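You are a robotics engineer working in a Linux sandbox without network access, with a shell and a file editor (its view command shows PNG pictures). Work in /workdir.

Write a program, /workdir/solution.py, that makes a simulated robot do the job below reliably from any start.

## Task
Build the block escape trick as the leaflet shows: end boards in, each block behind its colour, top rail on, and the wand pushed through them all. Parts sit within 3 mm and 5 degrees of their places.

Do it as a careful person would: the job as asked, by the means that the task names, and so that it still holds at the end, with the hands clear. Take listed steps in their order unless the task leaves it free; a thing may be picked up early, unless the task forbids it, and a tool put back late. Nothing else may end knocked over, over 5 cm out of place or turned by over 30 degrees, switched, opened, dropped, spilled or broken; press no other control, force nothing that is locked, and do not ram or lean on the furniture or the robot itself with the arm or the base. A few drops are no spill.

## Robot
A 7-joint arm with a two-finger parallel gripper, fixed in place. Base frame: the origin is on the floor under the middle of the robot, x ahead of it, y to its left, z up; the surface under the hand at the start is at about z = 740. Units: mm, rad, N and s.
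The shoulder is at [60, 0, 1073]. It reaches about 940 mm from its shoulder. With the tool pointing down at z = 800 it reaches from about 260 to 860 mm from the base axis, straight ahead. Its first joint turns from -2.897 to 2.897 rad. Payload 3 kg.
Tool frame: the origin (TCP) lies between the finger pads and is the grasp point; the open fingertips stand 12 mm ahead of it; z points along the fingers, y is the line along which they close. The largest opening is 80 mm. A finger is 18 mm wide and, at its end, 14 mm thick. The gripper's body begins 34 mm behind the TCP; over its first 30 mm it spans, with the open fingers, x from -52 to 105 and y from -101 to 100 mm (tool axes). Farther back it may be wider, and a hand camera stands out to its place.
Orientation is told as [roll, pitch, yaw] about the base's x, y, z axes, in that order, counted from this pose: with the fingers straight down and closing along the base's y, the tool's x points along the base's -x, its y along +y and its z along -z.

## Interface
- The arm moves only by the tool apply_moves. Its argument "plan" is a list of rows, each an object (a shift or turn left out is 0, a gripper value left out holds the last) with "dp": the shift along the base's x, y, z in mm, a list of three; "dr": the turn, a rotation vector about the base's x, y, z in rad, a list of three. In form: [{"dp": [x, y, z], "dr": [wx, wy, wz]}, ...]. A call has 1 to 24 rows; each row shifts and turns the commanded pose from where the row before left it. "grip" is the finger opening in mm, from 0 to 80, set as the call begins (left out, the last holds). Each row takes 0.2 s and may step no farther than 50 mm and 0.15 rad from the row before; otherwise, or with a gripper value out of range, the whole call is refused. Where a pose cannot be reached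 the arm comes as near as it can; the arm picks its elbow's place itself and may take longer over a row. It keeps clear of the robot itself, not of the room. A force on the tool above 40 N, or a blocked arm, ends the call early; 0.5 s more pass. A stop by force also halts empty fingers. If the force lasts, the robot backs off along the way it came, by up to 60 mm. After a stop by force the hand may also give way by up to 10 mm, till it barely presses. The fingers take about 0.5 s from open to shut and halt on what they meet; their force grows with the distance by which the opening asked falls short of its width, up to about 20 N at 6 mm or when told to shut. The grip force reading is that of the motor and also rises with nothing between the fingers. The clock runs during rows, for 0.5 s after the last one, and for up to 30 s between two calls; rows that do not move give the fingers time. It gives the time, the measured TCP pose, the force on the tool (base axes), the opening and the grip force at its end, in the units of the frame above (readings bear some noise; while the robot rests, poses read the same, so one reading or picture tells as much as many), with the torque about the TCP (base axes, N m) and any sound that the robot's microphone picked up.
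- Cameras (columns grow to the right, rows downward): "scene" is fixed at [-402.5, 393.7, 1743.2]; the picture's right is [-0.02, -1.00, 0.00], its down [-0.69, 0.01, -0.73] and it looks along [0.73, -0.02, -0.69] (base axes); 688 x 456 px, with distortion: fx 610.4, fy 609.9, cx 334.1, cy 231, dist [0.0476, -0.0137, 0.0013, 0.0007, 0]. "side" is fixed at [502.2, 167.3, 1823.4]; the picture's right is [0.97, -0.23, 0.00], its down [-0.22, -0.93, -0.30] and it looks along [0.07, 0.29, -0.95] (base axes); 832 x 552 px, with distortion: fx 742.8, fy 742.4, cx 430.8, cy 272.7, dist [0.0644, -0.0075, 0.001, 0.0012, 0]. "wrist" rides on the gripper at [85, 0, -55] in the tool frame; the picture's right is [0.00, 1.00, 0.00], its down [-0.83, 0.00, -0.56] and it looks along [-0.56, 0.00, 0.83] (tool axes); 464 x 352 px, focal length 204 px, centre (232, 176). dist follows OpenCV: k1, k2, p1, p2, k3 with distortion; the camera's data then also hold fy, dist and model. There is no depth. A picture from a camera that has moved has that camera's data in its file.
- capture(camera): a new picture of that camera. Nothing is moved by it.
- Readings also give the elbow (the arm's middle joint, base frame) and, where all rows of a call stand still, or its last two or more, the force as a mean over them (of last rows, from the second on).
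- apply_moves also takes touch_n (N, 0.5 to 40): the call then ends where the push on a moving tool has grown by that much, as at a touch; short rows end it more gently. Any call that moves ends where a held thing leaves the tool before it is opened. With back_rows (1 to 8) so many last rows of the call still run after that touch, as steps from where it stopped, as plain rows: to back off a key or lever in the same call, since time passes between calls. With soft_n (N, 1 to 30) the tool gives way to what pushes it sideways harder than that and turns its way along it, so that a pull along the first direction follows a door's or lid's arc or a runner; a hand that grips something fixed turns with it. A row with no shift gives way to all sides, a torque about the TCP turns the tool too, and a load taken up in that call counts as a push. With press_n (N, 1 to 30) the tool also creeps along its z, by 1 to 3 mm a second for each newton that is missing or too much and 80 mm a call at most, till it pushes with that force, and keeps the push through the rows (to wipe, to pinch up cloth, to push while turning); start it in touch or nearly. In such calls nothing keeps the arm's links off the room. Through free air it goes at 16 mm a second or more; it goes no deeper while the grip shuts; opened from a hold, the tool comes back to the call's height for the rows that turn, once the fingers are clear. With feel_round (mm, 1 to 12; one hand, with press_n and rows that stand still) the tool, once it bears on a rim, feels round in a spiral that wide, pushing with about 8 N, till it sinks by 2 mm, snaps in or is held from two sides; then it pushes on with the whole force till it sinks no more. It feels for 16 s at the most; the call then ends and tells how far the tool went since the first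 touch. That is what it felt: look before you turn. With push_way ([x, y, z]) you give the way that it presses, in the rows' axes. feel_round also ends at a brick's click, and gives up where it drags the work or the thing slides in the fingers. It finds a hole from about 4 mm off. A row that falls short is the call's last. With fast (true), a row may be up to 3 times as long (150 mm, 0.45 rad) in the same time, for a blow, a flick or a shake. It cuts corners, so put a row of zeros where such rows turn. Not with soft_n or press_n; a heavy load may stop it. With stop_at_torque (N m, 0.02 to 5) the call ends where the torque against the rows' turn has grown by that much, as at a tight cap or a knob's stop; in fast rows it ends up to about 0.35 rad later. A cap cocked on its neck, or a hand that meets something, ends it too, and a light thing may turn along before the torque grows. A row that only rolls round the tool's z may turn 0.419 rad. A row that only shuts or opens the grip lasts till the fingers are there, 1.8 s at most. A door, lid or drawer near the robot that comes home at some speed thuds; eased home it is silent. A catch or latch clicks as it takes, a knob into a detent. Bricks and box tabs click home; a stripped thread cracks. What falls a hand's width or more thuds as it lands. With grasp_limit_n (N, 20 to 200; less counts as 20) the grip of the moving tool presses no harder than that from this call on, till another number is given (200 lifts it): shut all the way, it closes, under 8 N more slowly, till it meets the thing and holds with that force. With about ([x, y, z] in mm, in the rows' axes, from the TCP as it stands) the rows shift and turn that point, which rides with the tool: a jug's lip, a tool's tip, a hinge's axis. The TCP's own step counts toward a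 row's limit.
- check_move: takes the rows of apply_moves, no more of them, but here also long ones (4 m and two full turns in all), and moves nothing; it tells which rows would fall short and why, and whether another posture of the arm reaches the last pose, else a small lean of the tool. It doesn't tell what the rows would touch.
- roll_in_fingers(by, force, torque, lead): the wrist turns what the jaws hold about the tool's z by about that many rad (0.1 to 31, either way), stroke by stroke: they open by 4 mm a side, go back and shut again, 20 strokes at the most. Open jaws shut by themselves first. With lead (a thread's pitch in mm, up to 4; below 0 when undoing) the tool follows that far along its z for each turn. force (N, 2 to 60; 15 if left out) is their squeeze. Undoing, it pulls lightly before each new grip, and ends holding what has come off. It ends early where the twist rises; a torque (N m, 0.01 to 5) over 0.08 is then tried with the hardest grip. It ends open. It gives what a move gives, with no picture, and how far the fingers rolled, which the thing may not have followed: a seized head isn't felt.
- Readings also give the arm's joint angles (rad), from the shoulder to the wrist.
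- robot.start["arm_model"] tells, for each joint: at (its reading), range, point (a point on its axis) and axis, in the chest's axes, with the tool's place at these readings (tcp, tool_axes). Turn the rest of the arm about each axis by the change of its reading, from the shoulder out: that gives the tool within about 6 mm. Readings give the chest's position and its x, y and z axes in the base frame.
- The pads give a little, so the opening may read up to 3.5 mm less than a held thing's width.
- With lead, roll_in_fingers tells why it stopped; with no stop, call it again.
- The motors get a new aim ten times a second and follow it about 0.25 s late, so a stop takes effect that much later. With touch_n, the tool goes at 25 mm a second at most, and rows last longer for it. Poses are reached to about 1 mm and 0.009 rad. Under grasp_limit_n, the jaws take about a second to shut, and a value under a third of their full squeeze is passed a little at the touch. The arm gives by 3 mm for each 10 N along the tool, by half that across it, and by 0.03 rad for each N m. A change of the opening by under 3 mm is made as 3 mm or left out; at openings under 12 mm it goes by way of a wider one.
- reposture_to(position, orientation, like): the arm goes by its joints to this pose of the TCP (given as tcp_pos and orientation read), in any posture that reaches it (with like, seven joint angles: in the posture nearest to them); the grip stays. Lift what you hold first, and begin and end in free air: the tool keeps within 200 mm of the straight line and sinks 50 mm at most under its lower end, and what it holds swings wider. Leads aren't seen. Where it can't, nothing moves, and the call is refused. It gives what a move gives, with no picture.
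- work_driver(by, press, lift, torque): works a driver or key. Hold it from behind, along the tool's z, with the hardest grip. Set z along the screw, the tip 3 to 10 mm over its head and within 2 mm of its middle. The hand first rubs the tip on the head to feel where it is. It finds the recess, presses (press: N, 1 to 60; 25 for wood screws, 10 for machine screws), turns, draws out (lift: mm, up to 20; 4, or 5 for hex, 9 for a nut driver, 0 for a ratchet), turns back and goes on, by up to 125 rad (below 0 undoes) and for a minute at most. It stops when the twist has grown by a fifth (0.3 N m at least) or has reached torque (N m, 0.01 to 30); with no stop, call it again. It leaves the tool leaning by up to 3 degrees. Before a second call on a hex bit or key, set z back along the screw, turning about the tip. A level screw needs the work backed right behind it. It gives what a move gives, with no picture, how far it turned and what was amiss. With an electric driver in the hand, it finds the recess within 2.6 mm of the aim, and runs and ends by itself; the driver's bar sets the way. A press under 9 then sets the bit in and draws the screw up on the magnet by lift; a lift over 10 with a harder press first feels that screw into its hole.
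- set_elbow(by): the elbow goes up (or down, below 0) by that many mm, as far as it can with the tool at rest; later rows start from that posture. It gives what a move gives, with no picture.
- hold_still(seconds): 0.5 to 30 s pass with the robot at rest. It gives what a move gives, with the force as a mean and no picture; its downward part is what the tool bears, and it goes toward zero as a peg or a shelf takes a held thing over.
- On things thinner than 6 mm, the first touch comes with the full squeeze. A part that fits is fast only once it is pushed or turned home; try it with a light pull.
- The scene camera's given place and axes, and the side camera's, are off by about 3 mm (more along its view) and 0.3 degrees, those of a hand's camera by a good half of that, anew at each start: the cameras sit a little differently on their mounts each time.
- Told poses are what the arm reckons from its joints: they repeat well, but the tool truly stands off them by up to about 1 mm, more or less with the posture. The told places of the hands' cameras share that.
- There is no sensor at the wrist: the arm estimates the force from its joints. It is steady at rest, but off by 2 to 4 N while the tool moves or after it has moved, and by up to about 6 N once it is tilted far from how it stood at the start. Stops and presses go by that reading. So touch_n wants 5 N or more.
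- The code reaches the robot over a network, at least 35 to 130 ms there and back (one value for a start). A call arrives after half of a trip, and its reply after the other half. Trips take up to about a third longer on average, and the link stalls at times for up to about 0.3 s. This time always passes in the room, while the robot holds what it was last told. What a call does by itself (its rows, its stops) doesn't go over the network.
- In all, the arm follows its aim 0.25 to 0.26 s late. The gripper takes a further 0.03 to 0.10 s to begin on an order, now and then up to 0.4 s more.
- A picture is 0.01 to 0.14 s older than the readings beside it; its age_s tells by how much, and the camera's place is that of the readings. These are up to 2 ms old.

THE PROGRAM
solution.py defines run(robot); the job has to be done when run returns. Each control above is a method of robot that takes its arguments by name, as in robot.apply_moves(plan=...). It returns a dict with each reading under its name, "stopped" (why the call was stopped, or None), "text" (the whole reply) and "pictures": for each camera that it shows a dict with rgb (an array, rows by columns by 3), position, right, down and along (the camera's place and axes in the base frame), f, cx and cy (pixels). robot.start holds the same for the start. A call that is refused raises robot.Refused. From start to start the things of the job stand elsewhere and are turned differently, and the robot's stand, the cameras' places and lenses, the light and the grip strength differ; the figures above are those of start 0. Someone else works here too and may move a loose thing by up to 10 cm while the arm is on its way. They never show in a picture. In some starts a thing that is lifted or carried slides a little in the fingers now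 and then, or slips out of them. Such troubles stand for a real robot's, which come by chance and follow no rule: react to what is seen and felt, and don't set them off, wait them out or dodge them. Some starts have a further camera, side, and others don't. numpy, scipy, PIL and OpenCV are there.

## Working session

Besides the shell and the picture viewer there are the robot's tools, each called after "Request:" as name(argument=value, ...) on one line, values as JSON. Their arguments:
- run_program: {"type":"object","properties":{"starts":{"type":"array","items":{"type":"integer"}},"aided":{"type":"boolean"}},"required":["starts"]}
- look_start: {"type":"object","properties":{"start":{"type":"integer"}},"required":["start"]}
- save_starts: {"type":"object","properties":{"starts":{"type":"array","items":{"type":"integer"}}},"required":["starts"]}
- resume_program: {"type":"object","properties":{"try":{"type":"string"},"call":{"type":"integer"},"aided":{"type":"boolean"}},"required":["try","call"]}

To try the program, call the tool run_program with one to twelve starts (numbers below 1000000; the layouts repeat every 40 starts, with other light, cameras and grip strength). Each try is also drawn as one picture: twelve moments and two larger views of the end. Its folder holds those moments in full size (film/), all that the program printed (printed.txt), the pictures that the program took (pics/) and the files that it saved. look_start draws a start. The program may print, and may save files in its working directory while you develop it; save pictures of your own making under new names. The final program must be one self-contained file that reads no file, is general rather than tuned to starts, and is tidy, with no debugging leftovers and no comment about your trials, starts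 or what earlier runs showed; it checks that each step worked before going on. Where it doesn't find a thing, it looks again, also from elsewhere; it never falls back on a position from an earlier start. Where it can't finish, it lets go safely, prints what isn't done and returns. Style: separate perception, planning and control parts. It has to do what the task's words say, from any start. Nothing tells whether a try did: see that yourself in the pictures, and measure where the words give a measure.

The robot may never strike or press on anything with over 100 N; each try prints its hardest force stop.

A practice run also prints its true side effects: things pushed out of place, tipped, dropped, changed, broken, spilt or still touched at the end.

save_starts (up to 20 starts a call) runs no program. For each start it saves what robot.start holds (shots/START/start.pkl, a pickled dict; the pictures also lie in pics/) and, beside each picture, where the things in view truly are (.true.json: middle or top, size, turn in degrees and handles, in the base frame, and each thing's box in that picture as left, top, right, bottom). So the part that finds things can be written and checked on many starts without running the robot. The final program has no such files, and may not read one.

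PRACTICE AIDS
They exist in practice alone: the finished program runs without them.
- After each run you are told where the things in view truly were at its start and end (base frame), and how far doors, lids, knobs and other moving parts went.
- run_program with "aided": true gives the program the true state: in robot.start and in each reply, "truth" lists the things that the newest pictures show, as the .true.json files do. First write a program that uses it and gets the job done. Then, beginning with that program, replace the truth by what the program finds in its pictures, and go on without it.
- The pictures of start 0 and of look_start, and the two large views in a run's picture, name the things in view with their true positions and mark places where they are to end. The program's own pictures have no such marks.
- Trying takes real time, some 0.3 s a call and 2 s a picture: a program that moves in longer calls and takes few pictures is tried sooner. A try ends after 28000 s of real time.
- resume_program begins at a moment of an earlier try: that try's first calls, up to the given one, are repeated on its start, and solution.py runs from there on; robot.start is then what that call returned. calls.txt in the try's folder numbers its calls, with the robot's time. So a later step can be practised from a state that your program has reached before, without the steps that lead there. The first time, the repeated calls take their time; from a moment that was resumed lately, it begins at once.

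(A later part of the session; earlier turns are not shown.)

```bash
cd /workdir; cp -r src src_ctx11; cat src/10_geometry.py src/15_shapes.py
```

```text
"""Builds the block escape trick: end boards, blocks, top rail, wand.

Geometry    poses, boxes, and the shapes of the parts and of the hand
Perception  finds things in pictures and fits their shapes to the edges seen
Planning    chooses grasps, places, viewpoints and paths that are clear and within reach
Control     moves the arm, and runs and checks the steps of the job

Lengths are in mm, angles in rad; a pose is a 4 x 4 matrix in the base frame.
"""
import contextlib
import functools
import itertools

import cv2
import numpy as np
from scipy.spatial import ConvexHull
from scipy.spatial.transform import Rotation


# ======================================================================================
# Geometry
# ======================================================================================

X, Y, Z = np.eye(3)
DEG = np.pi / 180
TABLE = 740.0


def unit(v):
    return v / np.maximum(np.linalg.norm(v, axis=-1, keepdims=True), 1e-9)


def wrap(angle, period=2 * np.pi):
    return (angle + period / 2) % period - period / 2


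def shift(x=0.0, y=0.0, z=0.0):
    pose = np.eye(4)
    pose[:3, 3] = x, y, z
    return pose


def turn(rotation_vector):
    pose = np.eye(4)
    pose[:3, :3] = cv2.Rodrigues(np.asarray(rotation_vector, float))[0]
    return pose


def upright(x, y, z, yaw):
    return shift(x, y, z) @ turn(Z * yaw)


def frame(x_axis, y_axis, z_axis, origin):
    pose = np.eye(4)
    pose[:3] = np.column_stack([x_axis, y_axis, z_axis, origin])
    return pose


def inverse(pose):
    return np.linalg.inv(pose)


def carry(pose, points):
    return np.asarray(points, float) @ pose[:3, :3].T + pose[:3, 3]


def yaw_of(pose):
    return np.arctan2(pose[1, 0], pose[0, 0])


def difference(start, end):
    """The shift and the rotation vector, in base axes, that lead from one pose to another."""
    return end[:3, 3] - start[:3, 3], Rotation.from_matrix(end[:3, :3] @ start[:3, :3].T).as_rotvec()


def displaced(pose, move, spin):
    """The pose, shifted and turned about its own origin."""
    result = turn(spin) @ pose
    result[:3, 3] = pose[:3, 3] + move
    return result


def moved(poses, offsets):
    result = np.array(poses)
    result[..., :3, 3] += offsets
    return result


def apart(a, b):
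    """The distance and the angle between two poses."""
    move, spin = difference(a, b)
    return np.linalg.norm(move), np.linalg.norm(spin)


class Boxes:
    """A set of oriented boxes."""

    def __init__(self, poses=(), halves=()):
        self.poses = np.reshape(poses, (-1, 4, 4)).astype(float)
        self.halves = np.reshape(halves, (-1, 3)).astype(float)

    @staticmethod
    def spanning(*spans):
        """Boxes given as (x0, x1, y0, y1, z0, z1)."""
        spans = np.reshape(spans, (-1, 3, 2))
        return Boxes([shift(*s.mean(1)) for s in spans], np.ptp(spans, axis=2) / 2)

    @staticmethod
    def rod(x0, x1, radius):
        """A round bar along x, as an octagon."""
        slab = Boxes.spanning((x0, x1, -radius, radius, -0.4 * radius, 0.4 * radius))
        return sum((slab.at(turn(X * k * np.pi / 4)) for k in range(4)), Boxes())

    def __add__(self, other):
        return Boxes(np.concatenate([self.poses, other.poses]), np.concatenate([self.halves, other.halves]))

    def at(self, pose):
        return Boxes(pose @ self.poses, self.halves)

    def grown(self, margin):
        return Boxes(self.poses, np.maximum(self.halves + margin, 0.01))

    def corners(self):
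        signs = np.array(list(itertools.product((-1, 1), repeat=3)))
        local = signs * self.halves[:, None]
        return (local @ self.poses[:, :3, :3].transpose(0, 2, 1) + self.poses[:, None, :3, 3]).reshape(-1, 3)

    def hide(self, points, eye):
        """Which of the points cannot be seen from the eye."""
        axes, centres = self.poses[:, :3, :3], self.poses[:, None, :3, 3]
        origin, ray = (points - centres) @ axes, (eye - points) @ axes
        ray[np.abs(ray) < 1e-9] = 1e-9
        a, b = (-self.halves[:, None] - origin) / ray, (self.halves[:, None] - origin) / ray
        enter, leave = np.minimum(a, b).max(2), np.maximum(a, b).min(2)
        return ((enter < leave) & (leave > 0) & (enter < 1)).any(0)

    def clearance(self, poses, others, far=30.0):
        """For these boxes at each of the poses, the gap to the others, up to far."""
        poses = np.reshape(poses, (-1, 4, 4))
        result = np.full(len(poses), far, np.float32)
        into_others = inverse(others.poses)[:, :3].astype(np.float32)
        own_halves, other_halves = self.halves.T.astype(np.float32), others.halves.T.astype(np.float32)
        reach = np.linalg.norm(own_halves, axis=0)[:, None] + np.float32(far)
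        for first in range(0, len(poses), 400):
            mine = (poses[first:first + 400, None] @ self.poses).astype(np.float32)
            offsets = np.array([mine[..., 3] @ into_others[:, axis].T for axis in range(3)])
            outside = np.maximum(np.abs(offsets) - other_halves[:, None, None], 0)
            n, m, k = np.nonzero((outside * outside).sum(0) < reach ** 2)
            axes = np.ascontiguousarray((into_others[k, :, :3] @ mine[n, m, :3, :3]).T)
            np.minimum.at(result, first + n, separation(axes, offsets[:, n, m, k], own_halves[:, m], other_halves[:, k]))
        return result


def separation(axes, offset, a, b):
    """The widest gap along any separating axis between boxes of halves a, given in the frames of boxes of halves b."""
    size, one, two = np.abs(axes), [1, 2, 0], [2, 0, 1]
    along_a = np.abs((axes * offset).sum(1)) - a - (size * b).sum(1)
    along_b = np.abs(offset) - b - (size * a[:, None]).sum(0)
    across = (np.abs(offset[two] * axes[:, one] - offset[one] * axes[:, two]) - b[one] * size[:, two] - b[two] * size[:, one]
              - a[one, None] * size[two] - a[two, None] * size[one] - 0.01) / np.sqrt(np.maximum(1 - axes * axes, 1e-6))
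    return np.maximum(np.maximum(along_a, along_b).max(0), across.max((0, 1)))


# The hand, in the tool frame.
TOOL_DOWN = np.diag([-1.0, 1.0, -1.0, 1.0])
CAMERA_TILT = np.arcsin(0.563)
CAMERA_MOUNT = frame(Y, [-np.cos(CAMERA_TILT), 0, -np.sin(CAMERA_TILT)],
                     [-np.sin(CAMERA_TILT), 0, np.cos(CAMERA_TILT)], [85, 0, -55])
HAND_BODY = (Boxes.spanning((-28, 28, -101, 101, -100, -36), (-52, 0, -40, 40, -100, -44),
                            (28, 80, -15, 15, -110, -66), (-55, 55, -55, 55, -290, -100))
             + Boxes.spanning((-22, 22, -14, 14, -34, -5)).at(CAMERA_MOUNT))
PALM = Boxes.spanning((-28, 21, -101, 101, -100, -36))  # as the camera sees it, past its rounded edge
MAX_GAP = 80.0


def fingers(gap, wider=0.0):
    """The fingers at an opening, or all the room that they take between it and a wider one."""
    g, h = gap / 2, (gap + wider) / 2
    one = Boxes.spanning((-9, 9, g, h + 14, -9, 12), (-10.5, 10.5, g + 2, h + 20, -19, -9),
                         (-10.5, 10.5, g + 5, h + 27, -36, -19))
    return one + one.at(turn(Z * np.pi))


def tool_pose(position, yaw, pitch=0.0, roll=0.0):
    """A pose of the tool; a pitch above 0 raises the camera's side."""
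    return shift(*position) @ turn(Z * yaw) @ turn(Y * pitch) @ turn(X * roll) @ TOOL_DOWN
# What a camera sees of a thing is told by samples: points on its edges, and spots of known colour.
# A sample has a worth where just one of its two faces is seen (outline), and one where both are (crease).
SAMPLE = np.dtype([('point', 'f4', 3), ('tangent', 'f4', 3), ('face', 'f4', 3), ('other', 'f4', 3),
                   ('radius', 'f4'), ('outline', 'f4'), ('crease', 'f4')])


def samples(points, tangent, face, other, radius=0.0, outline=1.0, crease=0.5):
    result = np.zeros(len(points), SAMPLE)
    result['point'] = points - radius * (np.asarray(face) + other)
    for key, value in zip(SAMPLE.names[1:], (tangent, face, other, radius, outline, crease)):
        result[key] = value
    return result


def line(start, end, step, *faces, **kind):
    count = max(2, round(np.linalg.norm(end - start) / step))
    shares = (np.arange(count)[:, None] + 0.7) / (count + 0.4)
    return samples(start + shares * (end - start), unit(end - start), *faces, **kind)


def ring(centre, face, radius, count, rounding=0.0):
    """A circle on a face or, with a rounding, the end of a rod."""
    angles = (np.arange(count)[:, None] + 0.5) * 2 * np.pi / count
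    out = np.cos(angles) * Y + np.sin(angles) * np.cross(face, Y)
    return samples(centre + radius * out, np.cross(face, out), face, out if rounding else face, rounding,
                   crease=0.0 if rounding else 1.0)


def rectangle(length, width, x=0.0):
    return np.array([(-1, -1), (1, -1), (1, 1), (-1, 1)]) * (length / 2, width / 2) + (x, 0)


def sides(polygon):
    """The sides of a polygon as (start, end, normal); the normals point out if it runs anticlockwise."""
    corners = np.column_stack([polygon, np.zeros(len(polygon))])
    return [(a, b, np.cross(unit(b - a), Z)) for a, b in zip(corners, np.roll(corners, -1, 0))]


def rim(polygon, z, step, face=Z, **kind):
    return np.concatenate([line(a + Z * z, b + Z * z, step, face, out, **kind) for a, b, out in sides(polygon)])


def border(polygon, z, step, face=Z):
    """A rim that counts only while its face is seen."""
    return np.concatenate([line(a + Z * z, b + Z * z, step, face, face, crease=1.0) for a, b, _ in sides(polygon)])


def prism(polygon, height, step, radius=1.0):
    walls = sides(polygon)
    edges = [rim(polygon, way * height / 2, step, way * Z, radius=radius) for way in (-1, 1)]
    for (_, corner, out), (_, _, next_out) in zip(walls, walls[1:] + walls[:1]):
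        convex = float(np.cross(out, next_out)[2] > 0)
        edges.append(line(corner - Z * height / 2, corner + Z * height / 2, step, out, next_out,
                          radius=radius * convex, outline=convex))
    return np.concatenate(edges)


def spots(xs, ys, zs, face=Z, worth=1.0):
    return samples(np.array(list(itertools.product(xs, ys, zs)), float), 0, face, face, crease=worth)


def halo(edges, distance):
    """Spots just outside the outline, where the thing's own colour speaks against it."""
    points = edges['point'] + distance * (edges['face'] + edges['other'])
    return samples(points, 0, edges['face'], edges['other'], outline=-1.0, crease=0.0)


def placed(group, pose):
    group = group.copy()
    group['point'] = carry(pose, group['point'])
    for key in ('tangent', 'face', 'other'):
        group[key] = group[key] @ pose[:3, :3].T
    return group


class Shape:
    """A kind of thing.

    solids bound it; edges and colours are its samples, and telling weighs the colours against the edges.
    It looks the same after half a turn about each of the flips.
    Its rests are the directions in it that may point up when it lies flat; its leans, when it is propped on something.
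    Its lookalikes are the changes of pose that leave most of its edges where they were.
    It is searched for on a grid of that step, and counts as seen from the least rating on.
    """

    def __init__(self, solids, edges, colours, step, least, flips=(Z,), rests=(Z,), leans=(), telling=0.5):
        self.solids, self.step, self.least = solids, step, least
        self.edges = np.concatenate(edges)
        self.colours = {name: np.concatenate(groups) for name, groups in colours.items()}
        self.colour_worth = telling * len(self.edges) / sum(map(len, self.colours.values()))
        self.symmetries = [np.eye(4)] + [turn(axis * np.pi) for axis in flips]
        self.rests, self.leans = ([self.standing(unit(up)) for up in ups] for ups in (rests, leans))
        self.radius = np.linalg.norm(solids.corners(), axis=1).max()
        self.lookalikes, self.convex = [np.eye(4)], len(solids.poses) == 1

    def standing(self, up):
        """The pose in which that direction points up, and the lowest corner is at the height 0."""
        pose = turn(unit(np.cross(up, Z)) * np.arccos(up[2]))
        return shift(z=-self.solids.at(pose).corners()[:, 2].min()) @ pose

    def nearest(self, pose, other):
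        """Of the poses that symmetry makes the same as this one, that which is turned most like the other."""
        return max((pose @ symmetry for symmetry in self.symmetries), key=lambda p: np.sum(p[:3, :3] * other[:3, :3]))

    def distance(self, pose, other):
        return apart(self.nearest(pose, other), other)


ROUNDING = 1.7  # samples on rounded edges lie up to this deep in their solids


def joined(members, step, least):
    """One shape made of several, given with their poses, less the samples that are hidden from most sides."""
    solids = sum((shape.solids.at(pose) for shape, pose in members), Boxes())
    eyes = [300 * np.array([np.cos(side), np.sin(side), 1.3]) for side in np.arange(8) * np.pi / 4]

    def exposed(group, pose):
        group = placed(group, pose)
        return group[np.mean([solids.grown(-ROUNDING).hide(group['point'], eye) for eye in eyes], axis=0) < 0.7]

    colours = {}
    for shape, pose in members:
        for colour, group in shape.colours.items():
            colours.setdefault(colour, []).append(exposed(group, pose))
    return Shape(solids, [exposed(shape.edges, pose) for shape, pose in members], colours, step, least, flips=(), telling=1.0)


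QUARTER = np.pi / 2
CUBE, PITCH = 32.0, 36.0
POCKET_X = (np.arange(6) - 2.5) * PITCH
SLOT_X, DOT_Y, PLINTH_TOP = 117.5, -33.0, 15.0
SHOULDER_Z = 14.5
WAND_END, WAND_RADIUS, WAND_BAND = 147.0, 6.0, 112.0
LONG_LEANS = [Z + slope * X for slope in (0.09, 0.18, 0.29, 0.42)]

# How high the parts sit in the plinth's frame.
BLOCK_Z, BOARD_Z = PLINTH_TOP + 11, PLINTH_TOP + 16
RAIL_Z, WAND_Z = BOARD_Z + SHOULDER_Z + 6.2, BLOCK_Z - 1


def bore(centre, length):
    """The chamfered mouths of a hole for the wand."""
    return np.concatenate([ring(centre + way * X * (length / 2 - depth), way * X, radius, count)
                           for way in (-1, 1) for radius, depth, count in ((6.9, 1.4, 18), (8.4, 0, 8))])


def block_shape(colour):
    edges = prism(rectangle(CUBE, CUBE), CUBE, 4)
    faces = [placed(spots((-10, 10), (-10, 10), [CUBE / 2]), turn(r * QUARTER)) for r in (0 * X, X, 2 * X, -X, Y, -Y)]
    shape = Shape(Boxes([shift()], [CUBE / 2] * 3), [edges, bore(0 * X, CUBE)],
                  {colour: faces + [halo(prism(rectangle(CUBE, CUBE), CUBE, 16), 6)]}, step=8, least=0.22,
                  flips=(X, Y, Z), rests=(Z, X), leans=(Z + 0.4 * Y, Z + Y, Z + 0.4 * X, Z + X, X + 0.4 * Z), telling=2.5)
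    shape.symmetries += [symmetry @ turn(X * QUARTER) for symmetry in shape.symmetries]
    shape.lookalikes += [turn(Y * QUARTER), turn(Z * QUARTER)]
    return shape


def board_shape():
    half = [(22, -28.5), (22, SHOULDER_Z), (10, SHOULDER_Z), (10, 28.5)]
    edges = placed(prism(np.array(half + [(-y, z) for y, z in half[::-1]]), 12, 4, 1.4), frame(Y, Z, X, (0, 0, 0)))
    faces = [spots([0], (-16, 16), [SHOULDER_Z]), spots([0], (-5, 5), [28.5])]
    for way in (-1, 1):
        faces += [spots([6 * way], (-15, 15), (-20, -5, 9), way * X), spots([6 * way], [0], [20], way * X),
                  spots([0], [22 * way], (-18, -4, 9), way * Y)]
    return Shape(Boxes.spanning((-6, 6, -22, 22, -28.5, SHOULDER_Z), (-6, 6, -10, 10, SHOULDER_Z, 28.5)),
                 [edges, bore(Z * (BLOCK_Z - BOARD_Z), 12)], {'oak': faces}, step=5, least=0.15,
                 rests=(Z, X, Y), leans=[X + slope * axis for axis in (Y, Z) for slope in (-0.8, -0.35, 0.35, 0.8)], telling=0.3)


def rail_shape():
    edges = prism(rectangle(268, 38), 12, 7)
    mortises = [border(rectangle(14, 22, x), way * 6, 3, way * Z) for x in (-SLOT_X, SLOT_X) for way in (-1, 1)]
    along = np.linspace(-100, 100, 8)
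    faces = [spots(along, (-10, 10), [6 * way], way * Z) for way in (-1, 1)]
    faces += [spots(along, [19 * way], [0], way * Y) for way in (-1, 1)]
    return Shape(Boxes.spanning((-134, 134, -19, 19, -6, 6)), [edges] + mortises,
                 {'teak': faces + [halo(edges[3::8], 7)]}, step=8, least=0.3, flips=(X, Y, Z),
                 rests=(Z, Y), leans=LONG_LEANS + [Z + 0.35 * Y, Z + 0.8 * Y])


def wand_shape():
    r = WAND_RADIUS
    edges = [line(r * (a + b) - X * (WAND_END - r), r * (a + b) + X * (WAND_END - r), 6, a, b, radius=r, crease=0.0)
             for a in (Y, -Y) for b in (Z, -Z)]
    for way in (-1, 1):
        band = ring(way * X * WAND_BAND, X, r, 16)
        band['face'] = band['other'] = unit(band['point'] * (0, 1, 1))
        edges += [band, ring(way * X * WAND_END, way * X, r, 32, rounding=3.7)]

    def core(xs, ys=(0,), worth=1.0):
        return [spots(end * np.array(xs), ys, [0], way * Z, worth) for way in (-1, 1) for end in (-1, 1)]

    colours = {'black': core(np.linspace(7, 105, 8), worth=1.5), 'white': core([130], (-16, 16), -1.5),
               'ivory': core(np.linspace(116, 144, 8), worth=1.5) + core((151, 154), worth=-1.5)}
    shape = Shape(Boxes.rod(-WAND_END, WAND_END, r), edges, colours, step=7, least=0.22, leans=LONG_LEANS)
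    shape.symmetries = [flip @ turn(X * roll * DEG) for flip in shape.symmetries for roll in range(0, 360, 10)]
    shape.convex = True
    return shape


def plinth_shape(dots=('vivid',) * 6):
    top = rim(rectangle(274, 94), PLINTH_TOP, 10, radius=1.6)
    edges = [top, rim(rectangle(214.6, 34.6)[::-1], PLINTH_TOP, 9, radius=1.0)]
    edges += [rim(rectangle(14.6, 46.6, x)[::-1], PLINTH_TOP, 5, radius=1.0) for x in (-SLOT_X, SLOT_X)]
    edges += [ring(np.array([x, DOT_Y, PLINTH_TOP + 0.2]), Z, 7.9, 14) for x in POCKET_X]
    wood = [spots(np.linspace(-125, 125, 8), [33], [PLINTH_TOP]), spots((-122, 122), [-35], [PLINTH_TOP]),
            spots(POCKET_X, [0], [PLINTH_TOP]), halo(top[2::5], 14)]
    colours = {'walnut': wood}
    for x, colour in zip(POCKET_X, dots):
        colours.setdefault(colour, []).append(spots([x], [DOT_Y], [PLINTH_TOP], worth=3.0))
    shape = Shape(Boxes.spanning((-140, 140, -50, 50, -15, PLINTH_TOP)), edges, colours, step=16, least=0.3, flips=())
    shape.lookalikes = [shift(x) @ turn(Z * angle) for x in (0, -PITCH, PITCH) for angle in (0, np.pi)]
    return shape


def tray_shape(length, width, felt, *fittings):
    """A shallow tray; its origin is on the table."""
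    x, y, wall, height = length / 2, width / 2, 6, 12.5
    solids = Boxes.spanning((-x, x, -y, y, 0, 6), (-x, wall - x, -y, y, 0, height), (x - wall, x, -y, y, 0, height),
                            (-x, x, -y, wall - y, 0, height), (-x, x, y - wall, y, 0, height), *fittings)
    outer = rim(rectangle(length, width), height, 12)
    floor = spots(np.linspace(18 - x, x - 18, 6), np.linspace(15 - y, y - 15, 5), [6])
    return Shape(solids, [outer, border(rectangle(length - 2 * wall, width - 2 * wall), height, 12)],
                 {felt: [floor, halo(outer[1::4], 8)]}, step=20, least=0.25)


def basket_shape():
    """The washing basket with its load; its origin is on the table."""
    outer = rim(rectangle(300, 230), 85, 14)
    outer = outer[(np.abs(outer['point'][:, :2]) < (125, 90)).any(1)]
    lip = halo(outer[::2], -5)
    return Shape(Boxes.spanning((-150, 150, -115, 115, 0, 85), (-130, 130, -95, 95, 85, 148)), [outer],
                 {'grey': [samples(lip['point'] + 5 * Z, 0, Z, Z, crease=1.0), halo(outer[1::3], 12)],
                  'red': [spots((-50, 0, 50), (-35, 35), [70])]}, step=30, least=0.35)


def leaflet_shape():
    """The leaflet on its stand; its origin is on the table, under the middle of its lower edge."""
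    sheet = turn(X * 63 * DEG) @ shift(y=148.5)
    outer = rim(rectangle(420, 297), 0, 16)
    paper = [spots(np.linspace(-195, 195, 7), np.linspace(-135, 135, 6), [0]), halo(outer[2::4], 18)]
    return Shape(Boxes.spanning((-210, 210, -148.5, 148.5, -3, 0)).at(sheet) + Boxes.spanning((-210, 210, 70, 193, 0, 135)),
                 [placed(outer, sheet)], {'white': [placed(group, sheet) for group in paper]}, step=40, least=0.4, flips=())


BLOCKS = {colour: block_shape(colour) for colour in ('yellow', 'red', 'green', 'blue', 'orange', 'purple')}
BOARD, RAIL, WAND, PLINTH = board_shape(), rail_shape(), wand_shape(), plinth_shape()
BLOCK_TRAY = tray_shape(220, 215, 'grey')
WAND_TRAY = tray_shape(320, 115, 'baize', (-91, -79, -45, 45, 6, 16), (79, 91, -45, 45, 6, 16))
BASKET, LEAFLET = basket_shape(), leaflet_shape()
```

```bash
cd /workdir; cat src/20_perception.py
```

```text
# ======================================================================================
# Perception
# ======================================================================================

LINEAR = ((np.arange(256) / 255) ** 2.2).astype(np.float32)
DARKEST = 0.004
OAK = np.array([1.48, 1.0, 0.49], np.float32)

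# Colour in white light; how much white glare may add to it; its spread; its least and greatest log brightness.
PALETTE = {
    'yellow': ((1.0, 0.7, 0.025), 0.1, 0.04, -3, 9),
    'red': ((1.0, 0.048, 0.06), 0.3, 0.045, -4, 9),
    'green': ((0.11, 1.0, 0.27), 0.25, 0.045, -4.3, 9),
    'blue': ((0.033, 0.17, 1.0), 0.4, 0.05, -4, 9),
    'orange': ((1.0, 0.23, 0.018), 0.12, 0.035, -3.5, 9),
    'purple': ((0.41, 0.15, 1.0), 0.5, 0.045, -3.5, 9),
    'oak': ((1.0, 0.625, 0.26), 0.25, 0.035, -2.5, 9),
    'teak': ((1.0, 0.49, 0.15), 0.05, 0.03, -2.5, 0.7),
    'walnut': ((1.0, 0.46, 0.26), 2.5, 0.035, -3.5, -0.5),
    'baize': ((0.25, 1.0, 0.67), 1.5, 0.05, -9, -1.4),
    'black': ((1.0, 1.0, 1.0), 0.0, 0.05, -9, -1.3),
    'grey': ((1.0, 0.92, 0.75), 9.0, 0.03, -1.8, 9),
    'ivory': ((1.0, 0.88, 0.68), 9.0, 0.04, -1.5, 9),
    'white': ((1.0, 0.95, 0.86), 9.0, 0.035, -0.3, 9),
}


def pick(image, pixels, outside=cv2.BORDER_REPLICATE):
    """The values of an image at these pixels, which have any shape (..., 2)."""
    flat = np.asarray(pixels, np.float32).reshape(-1, 2)
    padded = np.concatenate([flat, np.zeros((1024 - len(flat) % 1024, 2), np.float32)]).reshape(-1, 1024, 2)
    values = cv2.remap(image, padded, None, cv2.INTER_LINEAR, borderMode=outside)
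    return values.reshape((-1,) + image.shape[2:])[:len(flat)].reshape(pixels.shape[:-1] + image.shape[2:])


def blurred(image, sigma):
    return cv2.GaussianBlur(image, (0, 0), sigma)


def chroma(light):
    """Hue and saturation as a point of a plane that has white at its origin."""
    roots = np.sqrt(np.asarray(light, np.float32))
    return roots / roots.sum(-1, keepdims=True) @ np.array([[0.866, 0.5], [-0.866, 0.5], [0, -1]], np.float32)


def hue_chart(colour):
    """How well each cell of the chroma plane suits a colour, with glare on it or warmed by light from the table."""
    light, glare, spread = PALETTE[colour][:3]
    warmths = np.linspace(0, 0.8, 5) if colour in BLOCKS else [0]
    shades = chroma([(np.array(light) + white) * OAK ** warmth
                     for warmth in warmths for white in glare * np.linspace(0, 1, 16) ** 2])
    cells = np.stack(np.meshgrid(*[np.arange(2 * CHART) / CHART - 1] * 2), -1)
    miss = np.min([((cells - shade) ** 2).sum(2) for shade in shades], axis=0)
    return np.exp(-0.5 * miss / spread ** 2).astype(np.float32)


CHART = 80
CHARTS = {colour: hue_chart(colour) for colour in PALETTE}


def colour_cast(views):
    """The colour of the light, from the table, which is the commonest warm colour in the pictures."""
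    light = np.concatenate([view.light[20:220:3, 100:360:3].reshape(-1, 3) for view in views]) + 0.1 * DARKEST
    warmth = np.log(light[:, 1] / light[:, 2])
    table = light[warmth > np.percentile(warmth, 85) - 0.3]
    return np.median(table / table[:, 1:2], axis=0) / OAK


class View:
    """A picture of the hand's camera, with the places of the camera and of the hand with what it holds."""

    def __init__(self, picture, tool, gap, mount, cast=1.0, held=Boxes()):
        axes = np.column_stack([picture[key] for key in ('right', 'down', 'along')])
        self.told = frame(*Rotation.from_matrix(axes).as_matrix().T, picture['position'])
        self.pose = self.told @ mount
        self.tool, self.cast = tool, cast
        self.focal = picture['f']
        self.centre = np.array([picture['cx'], picture['cy']]) - 0.5
        self.light = LINEAR[picture['rgb']]
        self.size = np.array(self.light.shape[1::-1])
        self.hand = (fingers(gap) + PALM + held).at(tool)
        self.free = self.beside_hand()
        self.level = np.median(self.light[self.free > 0].mean(1))

    @property
    def eye(self):
        return self.pose[:3, 3]

    def pixels(self, seen):
        """The pixels of points that are given in the camera's frame."""
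        return seen[..., :2] * (self.focal / np.maximum(seen[..., 2:], 1)) + self.centre.astype(seen.dtype)

    def project(self, points):
        return self.pixels(carry(inverse(self.pose), points))

    def frames(self, pixels, margin=3):
        return ((pixels > margin) & (pixels < self.size - 1 - margin)).all(-1)

    def beside_hand(self):
        free = np.ones(self.light.shape[:2], np.float32)
        for corners in self.project(self.hand.grown(1.0).corners()).reshape(-1, 8, 2):
            cv2.fillConvexPoly(free, cv2.convexHull(np.round(corners).astype(np.int32)), 0)
        return free

    def mismatch(self, points, other, other_points):
        """How unlike some points look here and others look in another view: 0 if alike, 1 if unrelated."""
        a, b = (pick(np.dstack([np.log(blurred(view.light, 0.7) + DARKEST), view.free]), view.project(seen), cv2.BORDER_CONSTANT)
                for view, seen in ((self, points), (other, other_points)))
        both = np.minimum(a[:, 3], b[:, 3]) > 0.99
        if both.sum() < 50:
            return 1.0
        return 1 - np.corrcoef(*((light[both, :3] - light[both, :3].mean(0)).ravel() for light in (a, b)))[0, 1]

    def hues(self):
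        """For each pixel, its cell in the hue charts and its log brightness."""
        light = blurred(self.light, 0.8) / np.float32(self.cast * self.level) + 0.01
        return (chroma(light) + 1) * CHART, np.log(light.mean(2))

    def likeness(self, colour):
        """How well each pixel has that colour, from 0 to 1."""
        if colour == 'vivid':
            return np.max([self.likeness(name) for name in BLOCKS], axis=0)
        cells, brightness = self.hues()
        beyond = brightness - np.clip(brightness, *PALETTE[colour][3:])
        return pick(CHARTS[colour], cells) * np.exp(-0.5 * (beyond / 0.3) ** 2)

    def evidence(self, colour, sigma):
        """A blurred map of a colour or, without one, of the edges' doubled angle; then whether it is in sight."""
        return self.layers(colour, 2 ** (round(2 * np.log2(np.clip(sigma, 0.7, 16))) / 2))

    @functools.lru_cache(maxsize=30)
    def layers(self, colour, sigma):
        if colour:
            layers = [blurred(self.likeness(colour), sigma)]
        else:
            smooth = np.log(blurred(self.light, sigma) + DARKEST)
            dx, dy = (cv2.Sobel(smooth, -1, k, 1 - k, scale=(sigma + 0.5) / 8) for k in (1, 0))
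            xx, xy, yy = ((first * second) @ np.ones(3, np.float32) for first, second in ((dx, dx), (dx, dy), (dy, dy)))
            layers = [layer / (xx + yy + 0.15 ** 2) for layer in (yy - xx, -2 * xy)]
        return cv2.merge([layer * self.free for layer in layers] + [self.free])


def worth_of(group, eyes):
    """The worth of the samples as seen from these eyes, which are given in the same frame."""
    a, b = (eyes @ group[key].T - (group['point'] * group[key]).sum(1) for key in ('face', 'other'))
    squareness = np.minimum(a, b) / np.linalg.norm(eyes, axis=1, keepdims=True)
    return np.clip(4 * squareness - 0.6, 0, 1) * group['crease'] + (a * b < 0) * group['outline']


def rate(shape, poses, views, blur, thin=1, blockers=Boxes()):
    """For each pose: how much the pictures speak for the shape there, and the worth of the samples in sight."""
    gain, sight = np.zeros((2, len(poses)))
    for view in views:
        seen = (inverse(view.pose) @ poses).astype(np.float32)
        depth = seen[:, 2, 3]
        margin = -shape.radius * view.focal / np.maximum(depth, 1)[:, None]
        chosen = np.nonzero((depth > 0) & view.frames(view.pixels(seen[:, :3, 3]), margin))[0]
        for part in np.array_split(chosen, len(chosen) // 1500 + 1) if len(chosen) else ():
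            axes, centres = seen[part, :3, :3], seen[part, None, :3, 3]
            eyes = -(centres @ axes)[:, 0]
            sigma = blur * view.focal / max(np.median(depth[chosen]), 60)
            for colour, group in [(None, shape.edges[::thin]), *shape.colours.items()]:
                points = group['point'] @ axes.transpose(0, 2, 1) + centres
                worth = worth_of(group, eyes) * ~blockers.hide(carry(poses[0], group['point']), view.eye)
                if colour:
                    found = pick(view.evidence(colour, 0.7 * sigma), view.pixels(points), cv2.BORDER_CONSTANT)
                    value = found[..., 0] - (0.7 if colour == 'oak' else 0.35) * (worth > 0) * found[..., 1]
                    worth = worth * shape.colour_worth
                else:
                    run = group['tangent'] @ axes.transpose(0, 2, 1)
                    u, v = (run[..., k] * points[..., 2] - points[..., k] * run[..., 2] for k in (0, 1))
                    size = u * u + v * v + 1e-6
                    out = group['radius'][:, None] * unit(group['face'] + group['other']) @ axes.transpose(0, 2, 1)
                    found = pick(view.evidence(None, sigma), view.pixels(points + out), cv2.BORDER_CONSTANT)
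                    value = ((u * u - v * v) * found[..., 0] + 2 * u * v * found[..., 1]) / size - 0.2 * found[..., 2]
                    worth = worth * thin
                gain[part] += (worth * value).sum(1)
                sight[part] += (np.maximum(worth, 0) * found[..., -1]).sum(1)
    return gain, sight


def spun(poses, changes):
    """Each pose with each change, a shift and then a turn about its own origin, as an array (poses, changes, 4, 4)."""
    result = np.repeat(poses[:, None], len(changes), axis=1)
    result[..., :3, :3] = Rotation.from_rotvec(changes[:, 3:]).as_matrix() @ result[..., :3, :3]
    result[..., :3, 3] += changes[:, :3]
    return result


# Three ways each in which a pose may change, as rows of a shift and a turn.
SLIDING, TIPPING = np.eye(6)[[0, 1, 5]], np.eye(6)[[2, 3, 4]]


def steps_of(shape, freedom, sizes):
    """All mixtures of steps of these sizes in three ways; a turn is measured by how far the shape's corners go."""
    return np.array(list(itertools.product(sizes, repeat=3))) @ freedom / np.repeat([1, shape.radius], 3)


def resting_poses(shape, places, step, rests):
    """Ways for the shape to lie on the table at these places, turned in steps that move its corners by about step."""
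    poses, moves = [], np.column_stack([places, np.full(len(places), TABLE), np.zeros((len(places), 3))])
    for rest in rests:
        halves = shape.distance(rest, turn(Z * np.pi) @ rest)[1] < 0.1
        period = np.pi if halves else 2 * np.pi
        angles = np.linspace(0, period, int(period * max(shape.radius / step, 3)) + 1, endpoint=False)
        poses.append(spun(np.array([turn(Z * angle) @ rest for angle in angles]), moves).reshape(-1, 4, 4))
    return np.concatenate(poses)


def disc(centre, radius, step):
    grid = np.mgrid[-radius:radius + 0.1:step, -radius:radius + 0.1:step].reshape(2, -1).T
    return grid[np.linalg.norm(grid, axis=1) <= radius + 0.1] + centre[:2]


class Ground:
    """The height of the table, or of what stands on it, at each place."""
    CELL, EXTENT = 2.0, 1200.0

    def __init__(self, boxes=Boxes()):
        self.heights = np.full([int(2 * self.EXTENT / self.CELL)] * 2, TABLE, np.float32)
        for corners in sorted(boxes.corners().reshape(-1, 8, 3), key=lambda c: c[:, 2].max()):
            cv2.fillConvexPoly(self.heights, cv2.convexHull(self.cells(corners)), corners[:, 2].max())

    def cells(self, points):
        return np.clip(np.round((points[..., :2] + self.EXTENT) / self.CELL), 0, len(self.heights) - 1).astype(np.int32)

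    def under(self, points):
        cells = self.cells(points)
        return self.heights[cells[..., 1], cells[..., 0]]

    def settle(self, shape, poses):
        """The poses, raised or lowered till the shape lies flat on the ground; long things bridge the gaps."""
        reach = max(shape.solids.halves[0, 0] - 20, 0)
        axis = poses[..., None, :3, 3] + np.arange(-reach, reach + 1, 9)[:, None] * poses[..., None, :3, 0]
        poses[..., 2, 3] = self.under(axis).max(-1) - (poses[..., 2, :3] @ shape.solids.corners().T).min(-1)
        return poses

    def prop(self, shape, poses):
        """The poses, raised or lowered till a corner of the shape stands on the ground."""
        corners = shape.solids.grown(-1).corners() @ poses[:, :3, :3].transpose(0, 2, 1) + poses[:, None, :3, 3]
        poses[:, 2, 3] += (self.under(corners) - corners[..., 2]).max(1) + 1
        return poses


def distinct(shape, poses, gain, count, spacing):
    """The best of the poses, none of them near a better one."""
    order, best = np.argsort(-gain)[:6000], []
    while len(order) and len(best) < count:
        best.append(poses[order[0]])
        change = poses[order] - best[-1]
        unlike = np.abs(change[:, :3, 3]).max(1) + shape.radius * np.abs(change[:, :3, :3]).max((1, 2))
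        order = order[unlike > spacing]
    return np.array(best)


def search(shape, poses, step, views, ground=None, freedoms=(SLIDING,), blockers=Boxes()):
    """The best few of these poses, each improved by ever finer steps in the ways that it is free to change."""
    gain, _ = rate(shape, poses, views, 0.5 * step, 1 + len(shape.edges) // 70, blockers)
    count = np.clip(len(poses) // 200, 8, 600)
    best = distinct(shape, poses, gain, count, 2 * step)
    while step > 0.7:
        step, count = 0.7 * step, max(count // 2, 5)
        for freedom in freedoms:
            tried = spun(best, steps_of(shape, freedom, (0, -step, step)))
            if ground:
                ground.settle(shape, tried)
            gain = rate(shape, tried.reshape(-1, 4, 4), views, 0.5 * step, 2, blockers)[0].reshape(len(best), -1)
            best = tried[range(len(best)), gain.argmax(1)]
        best = distinct(shape, best, gain.max(1), count, 4)
    return best


class Contour:
    """The edges that a shape at a pose shows in a view, and the edges of the picture near them."""

    def __init__(self, shape, pose, view, blockers, reach):
        edges = placed(shape.edges, pose)
        ray = unit(view.eye - edges['point'])
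        facing = np.stack([(ray * edges[key]).sum(1) for key in ('face', 'other')])
        both = facing.min(0) > 0.03
        worth = np.where(both, edges['crease'], edges['outline']) * (facing.max(0) > np.where(edges['crease'], 0.1, 0.03))
        out = edges['face'] + edges['other']
        across = unit(np.cross(ray, edges['tangent']))
        across *= np.where((across * out).sum(1, keepdims=True) < 0, -1, 1)
        points = edges['point'] + edges['radius'][:, None] * np.where(both[:, None], unit(out), across)
        pixels = view.project(points)
        tangents = view.project(points + edges['tangent']) - pixels
        distance = np.linalg.norm(points - view.eye, axis=1)
        keep = (worth > 0) & view.frames(pixels) & (np.linalg.norm(tangents, axis=1) * distance > 0.25 * view.focal)
        keep &= ~(blockers + view.hand.grown(0.7)).hide(points + ray * 1.5, view.eye)
        if not shape.convex:
            keep &= ~shape.solids.at(pose).grown(-0.6).hide(points, view.eye)
        self.view = view
        self.points, self.pixels, self.worth = points[keep], pixels[keep], worth[keep]
        self.tangents = unit(tangents[keep])
        self.normals = self.tangents @ np.array([[0, 1], [-1, 0]])
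        self.offsets, self.strengths = self.steps_across(reach)

    def steps_across(self, reach):
        """How far from each sample the picture has steps of colour (in pixels), and how clear they are."""
        span = np.arange(-reach - 1.5, reach + 1.51, 0.5)
        grid = self.pixels[:, None] + span[:, None] * self.normals[:, None]
        profile = sum(pick(self.view.light, grid + k * self.tangents[:, None]) for k in (-1.3, 0, 1.3)) / 3
        level = profile.mean(1, keepdims=True) + DARKEST
        slope = np.linalg.norm((profile[:, 4:] - profile[:, :-4] + profile[:, 3:-1] - profile[:, 1:-3]) / level, axis=2)
        before, peak, after = slope[:, :-2], slope[:, 1:-1], slope[:, 2:]
        offsets = span[3:-3] + np.clip(0.25 * (after - before) / np.maximum(2 * peak - before - after, 1e-6), -0.3, 0.3)
        return offsets, (peak >= before) * (peak > after) * peak ** 2 / (peak ** 2 + 0.6 ** 2)

    def slopes(self, origin):
        """How the samples move along their normals as the thing moves, and as the camera does."""
        axes = self.view.pose[:3, :3]
        seen = (self.points - self.view.eye) @ axes
        depthwise = -(self.normals * seen[:, :2]).sum(1) / seen[:, 2]
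        own = np.column_stack([self.normals, depthwise]) * self.view.focal / seen[:, 2:]
        base = own @ axes.T
        return np.hstack([base, np.cross(self.points - origin, base), -own, -np.cross(seen, own)])


def slack(shifts, turns, axes=np.eye(3)):
    """The stiffness that holds a pose to within so many mm along, and degrees about, the axes."""
    both = np.kron(np.eye(2), axes)
    return both @ np.diag(np.concatenate([shifts, np.multiply(turns, DEG)]) ** -2.0) @ both.T


RESTING = slack((10, 10, 1), (0.3, 0.3, 10))
ASKEW = slack((10, 10, 6), (15, 15, 10))
RIGID = slack([1e-3] * 3, [1e-4] * 3)


class Fit:
    """The pose of a shape that lays its edges on those of the pictures; the camera's mount may give too."""

    def __init__(self, shape, start, views, stiffness=RESTING, blockers=Boxes(), blur=2.0, mount=RIGID):
        self.pose, self.mount = start, np.zeros(6)
        prior = np.block([[stiffness, np.zeros((6, 6))], [np.zeros((6, 6)), mount]])
        for width in np.geomspace(blur, 0.6, 4 + round(blur)):
            contours = [Contour(shape, self.pose, view, blockers, np.ceil(2.5 * width + 0.5)) for view in views]
            slopes = np.concatenate([c.slopes(self.pose[:3, 3]) for c in contours])
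            offsets, strengths, worth = (np.concatenate([getattr(c, key) for c in contours])
                                         for key in ('offsets', 'strengths', 'worth'))
            so_far = np.concatenate([*difference(start, self.pose), self.mount])
            step = np.zeros(12)
            for _ in range(5):
                chance = strengths * np.exp(-0.5 * ((offsets - (slopes @ step)[:, None]) / width) ** 2)
                found = chance.sum(1)
                aims = (chance * offsets).sum(1) / (found + 1e-9)
                weights = worth * found / (found + 0.3) / max(width, 1.0) ** 2
                information = (slopes.T * weights) @ slopes + prior
                step = np.linalg.solve(information, slopes.T @ (weights * aims) - prior @ so_far)
            self.pose = displaced(self.pose, step[:3], step[3:6])
            self.mount += step[6:]
            for view in views:
                view.pose = view.pose @ shift(*step[6:9]) @ turn(step[9:])
        self.seen = worth.sum()
        self.match = (worth * np.minimum(found, 1)).sum() / max(self.seen, 1e-9)
```

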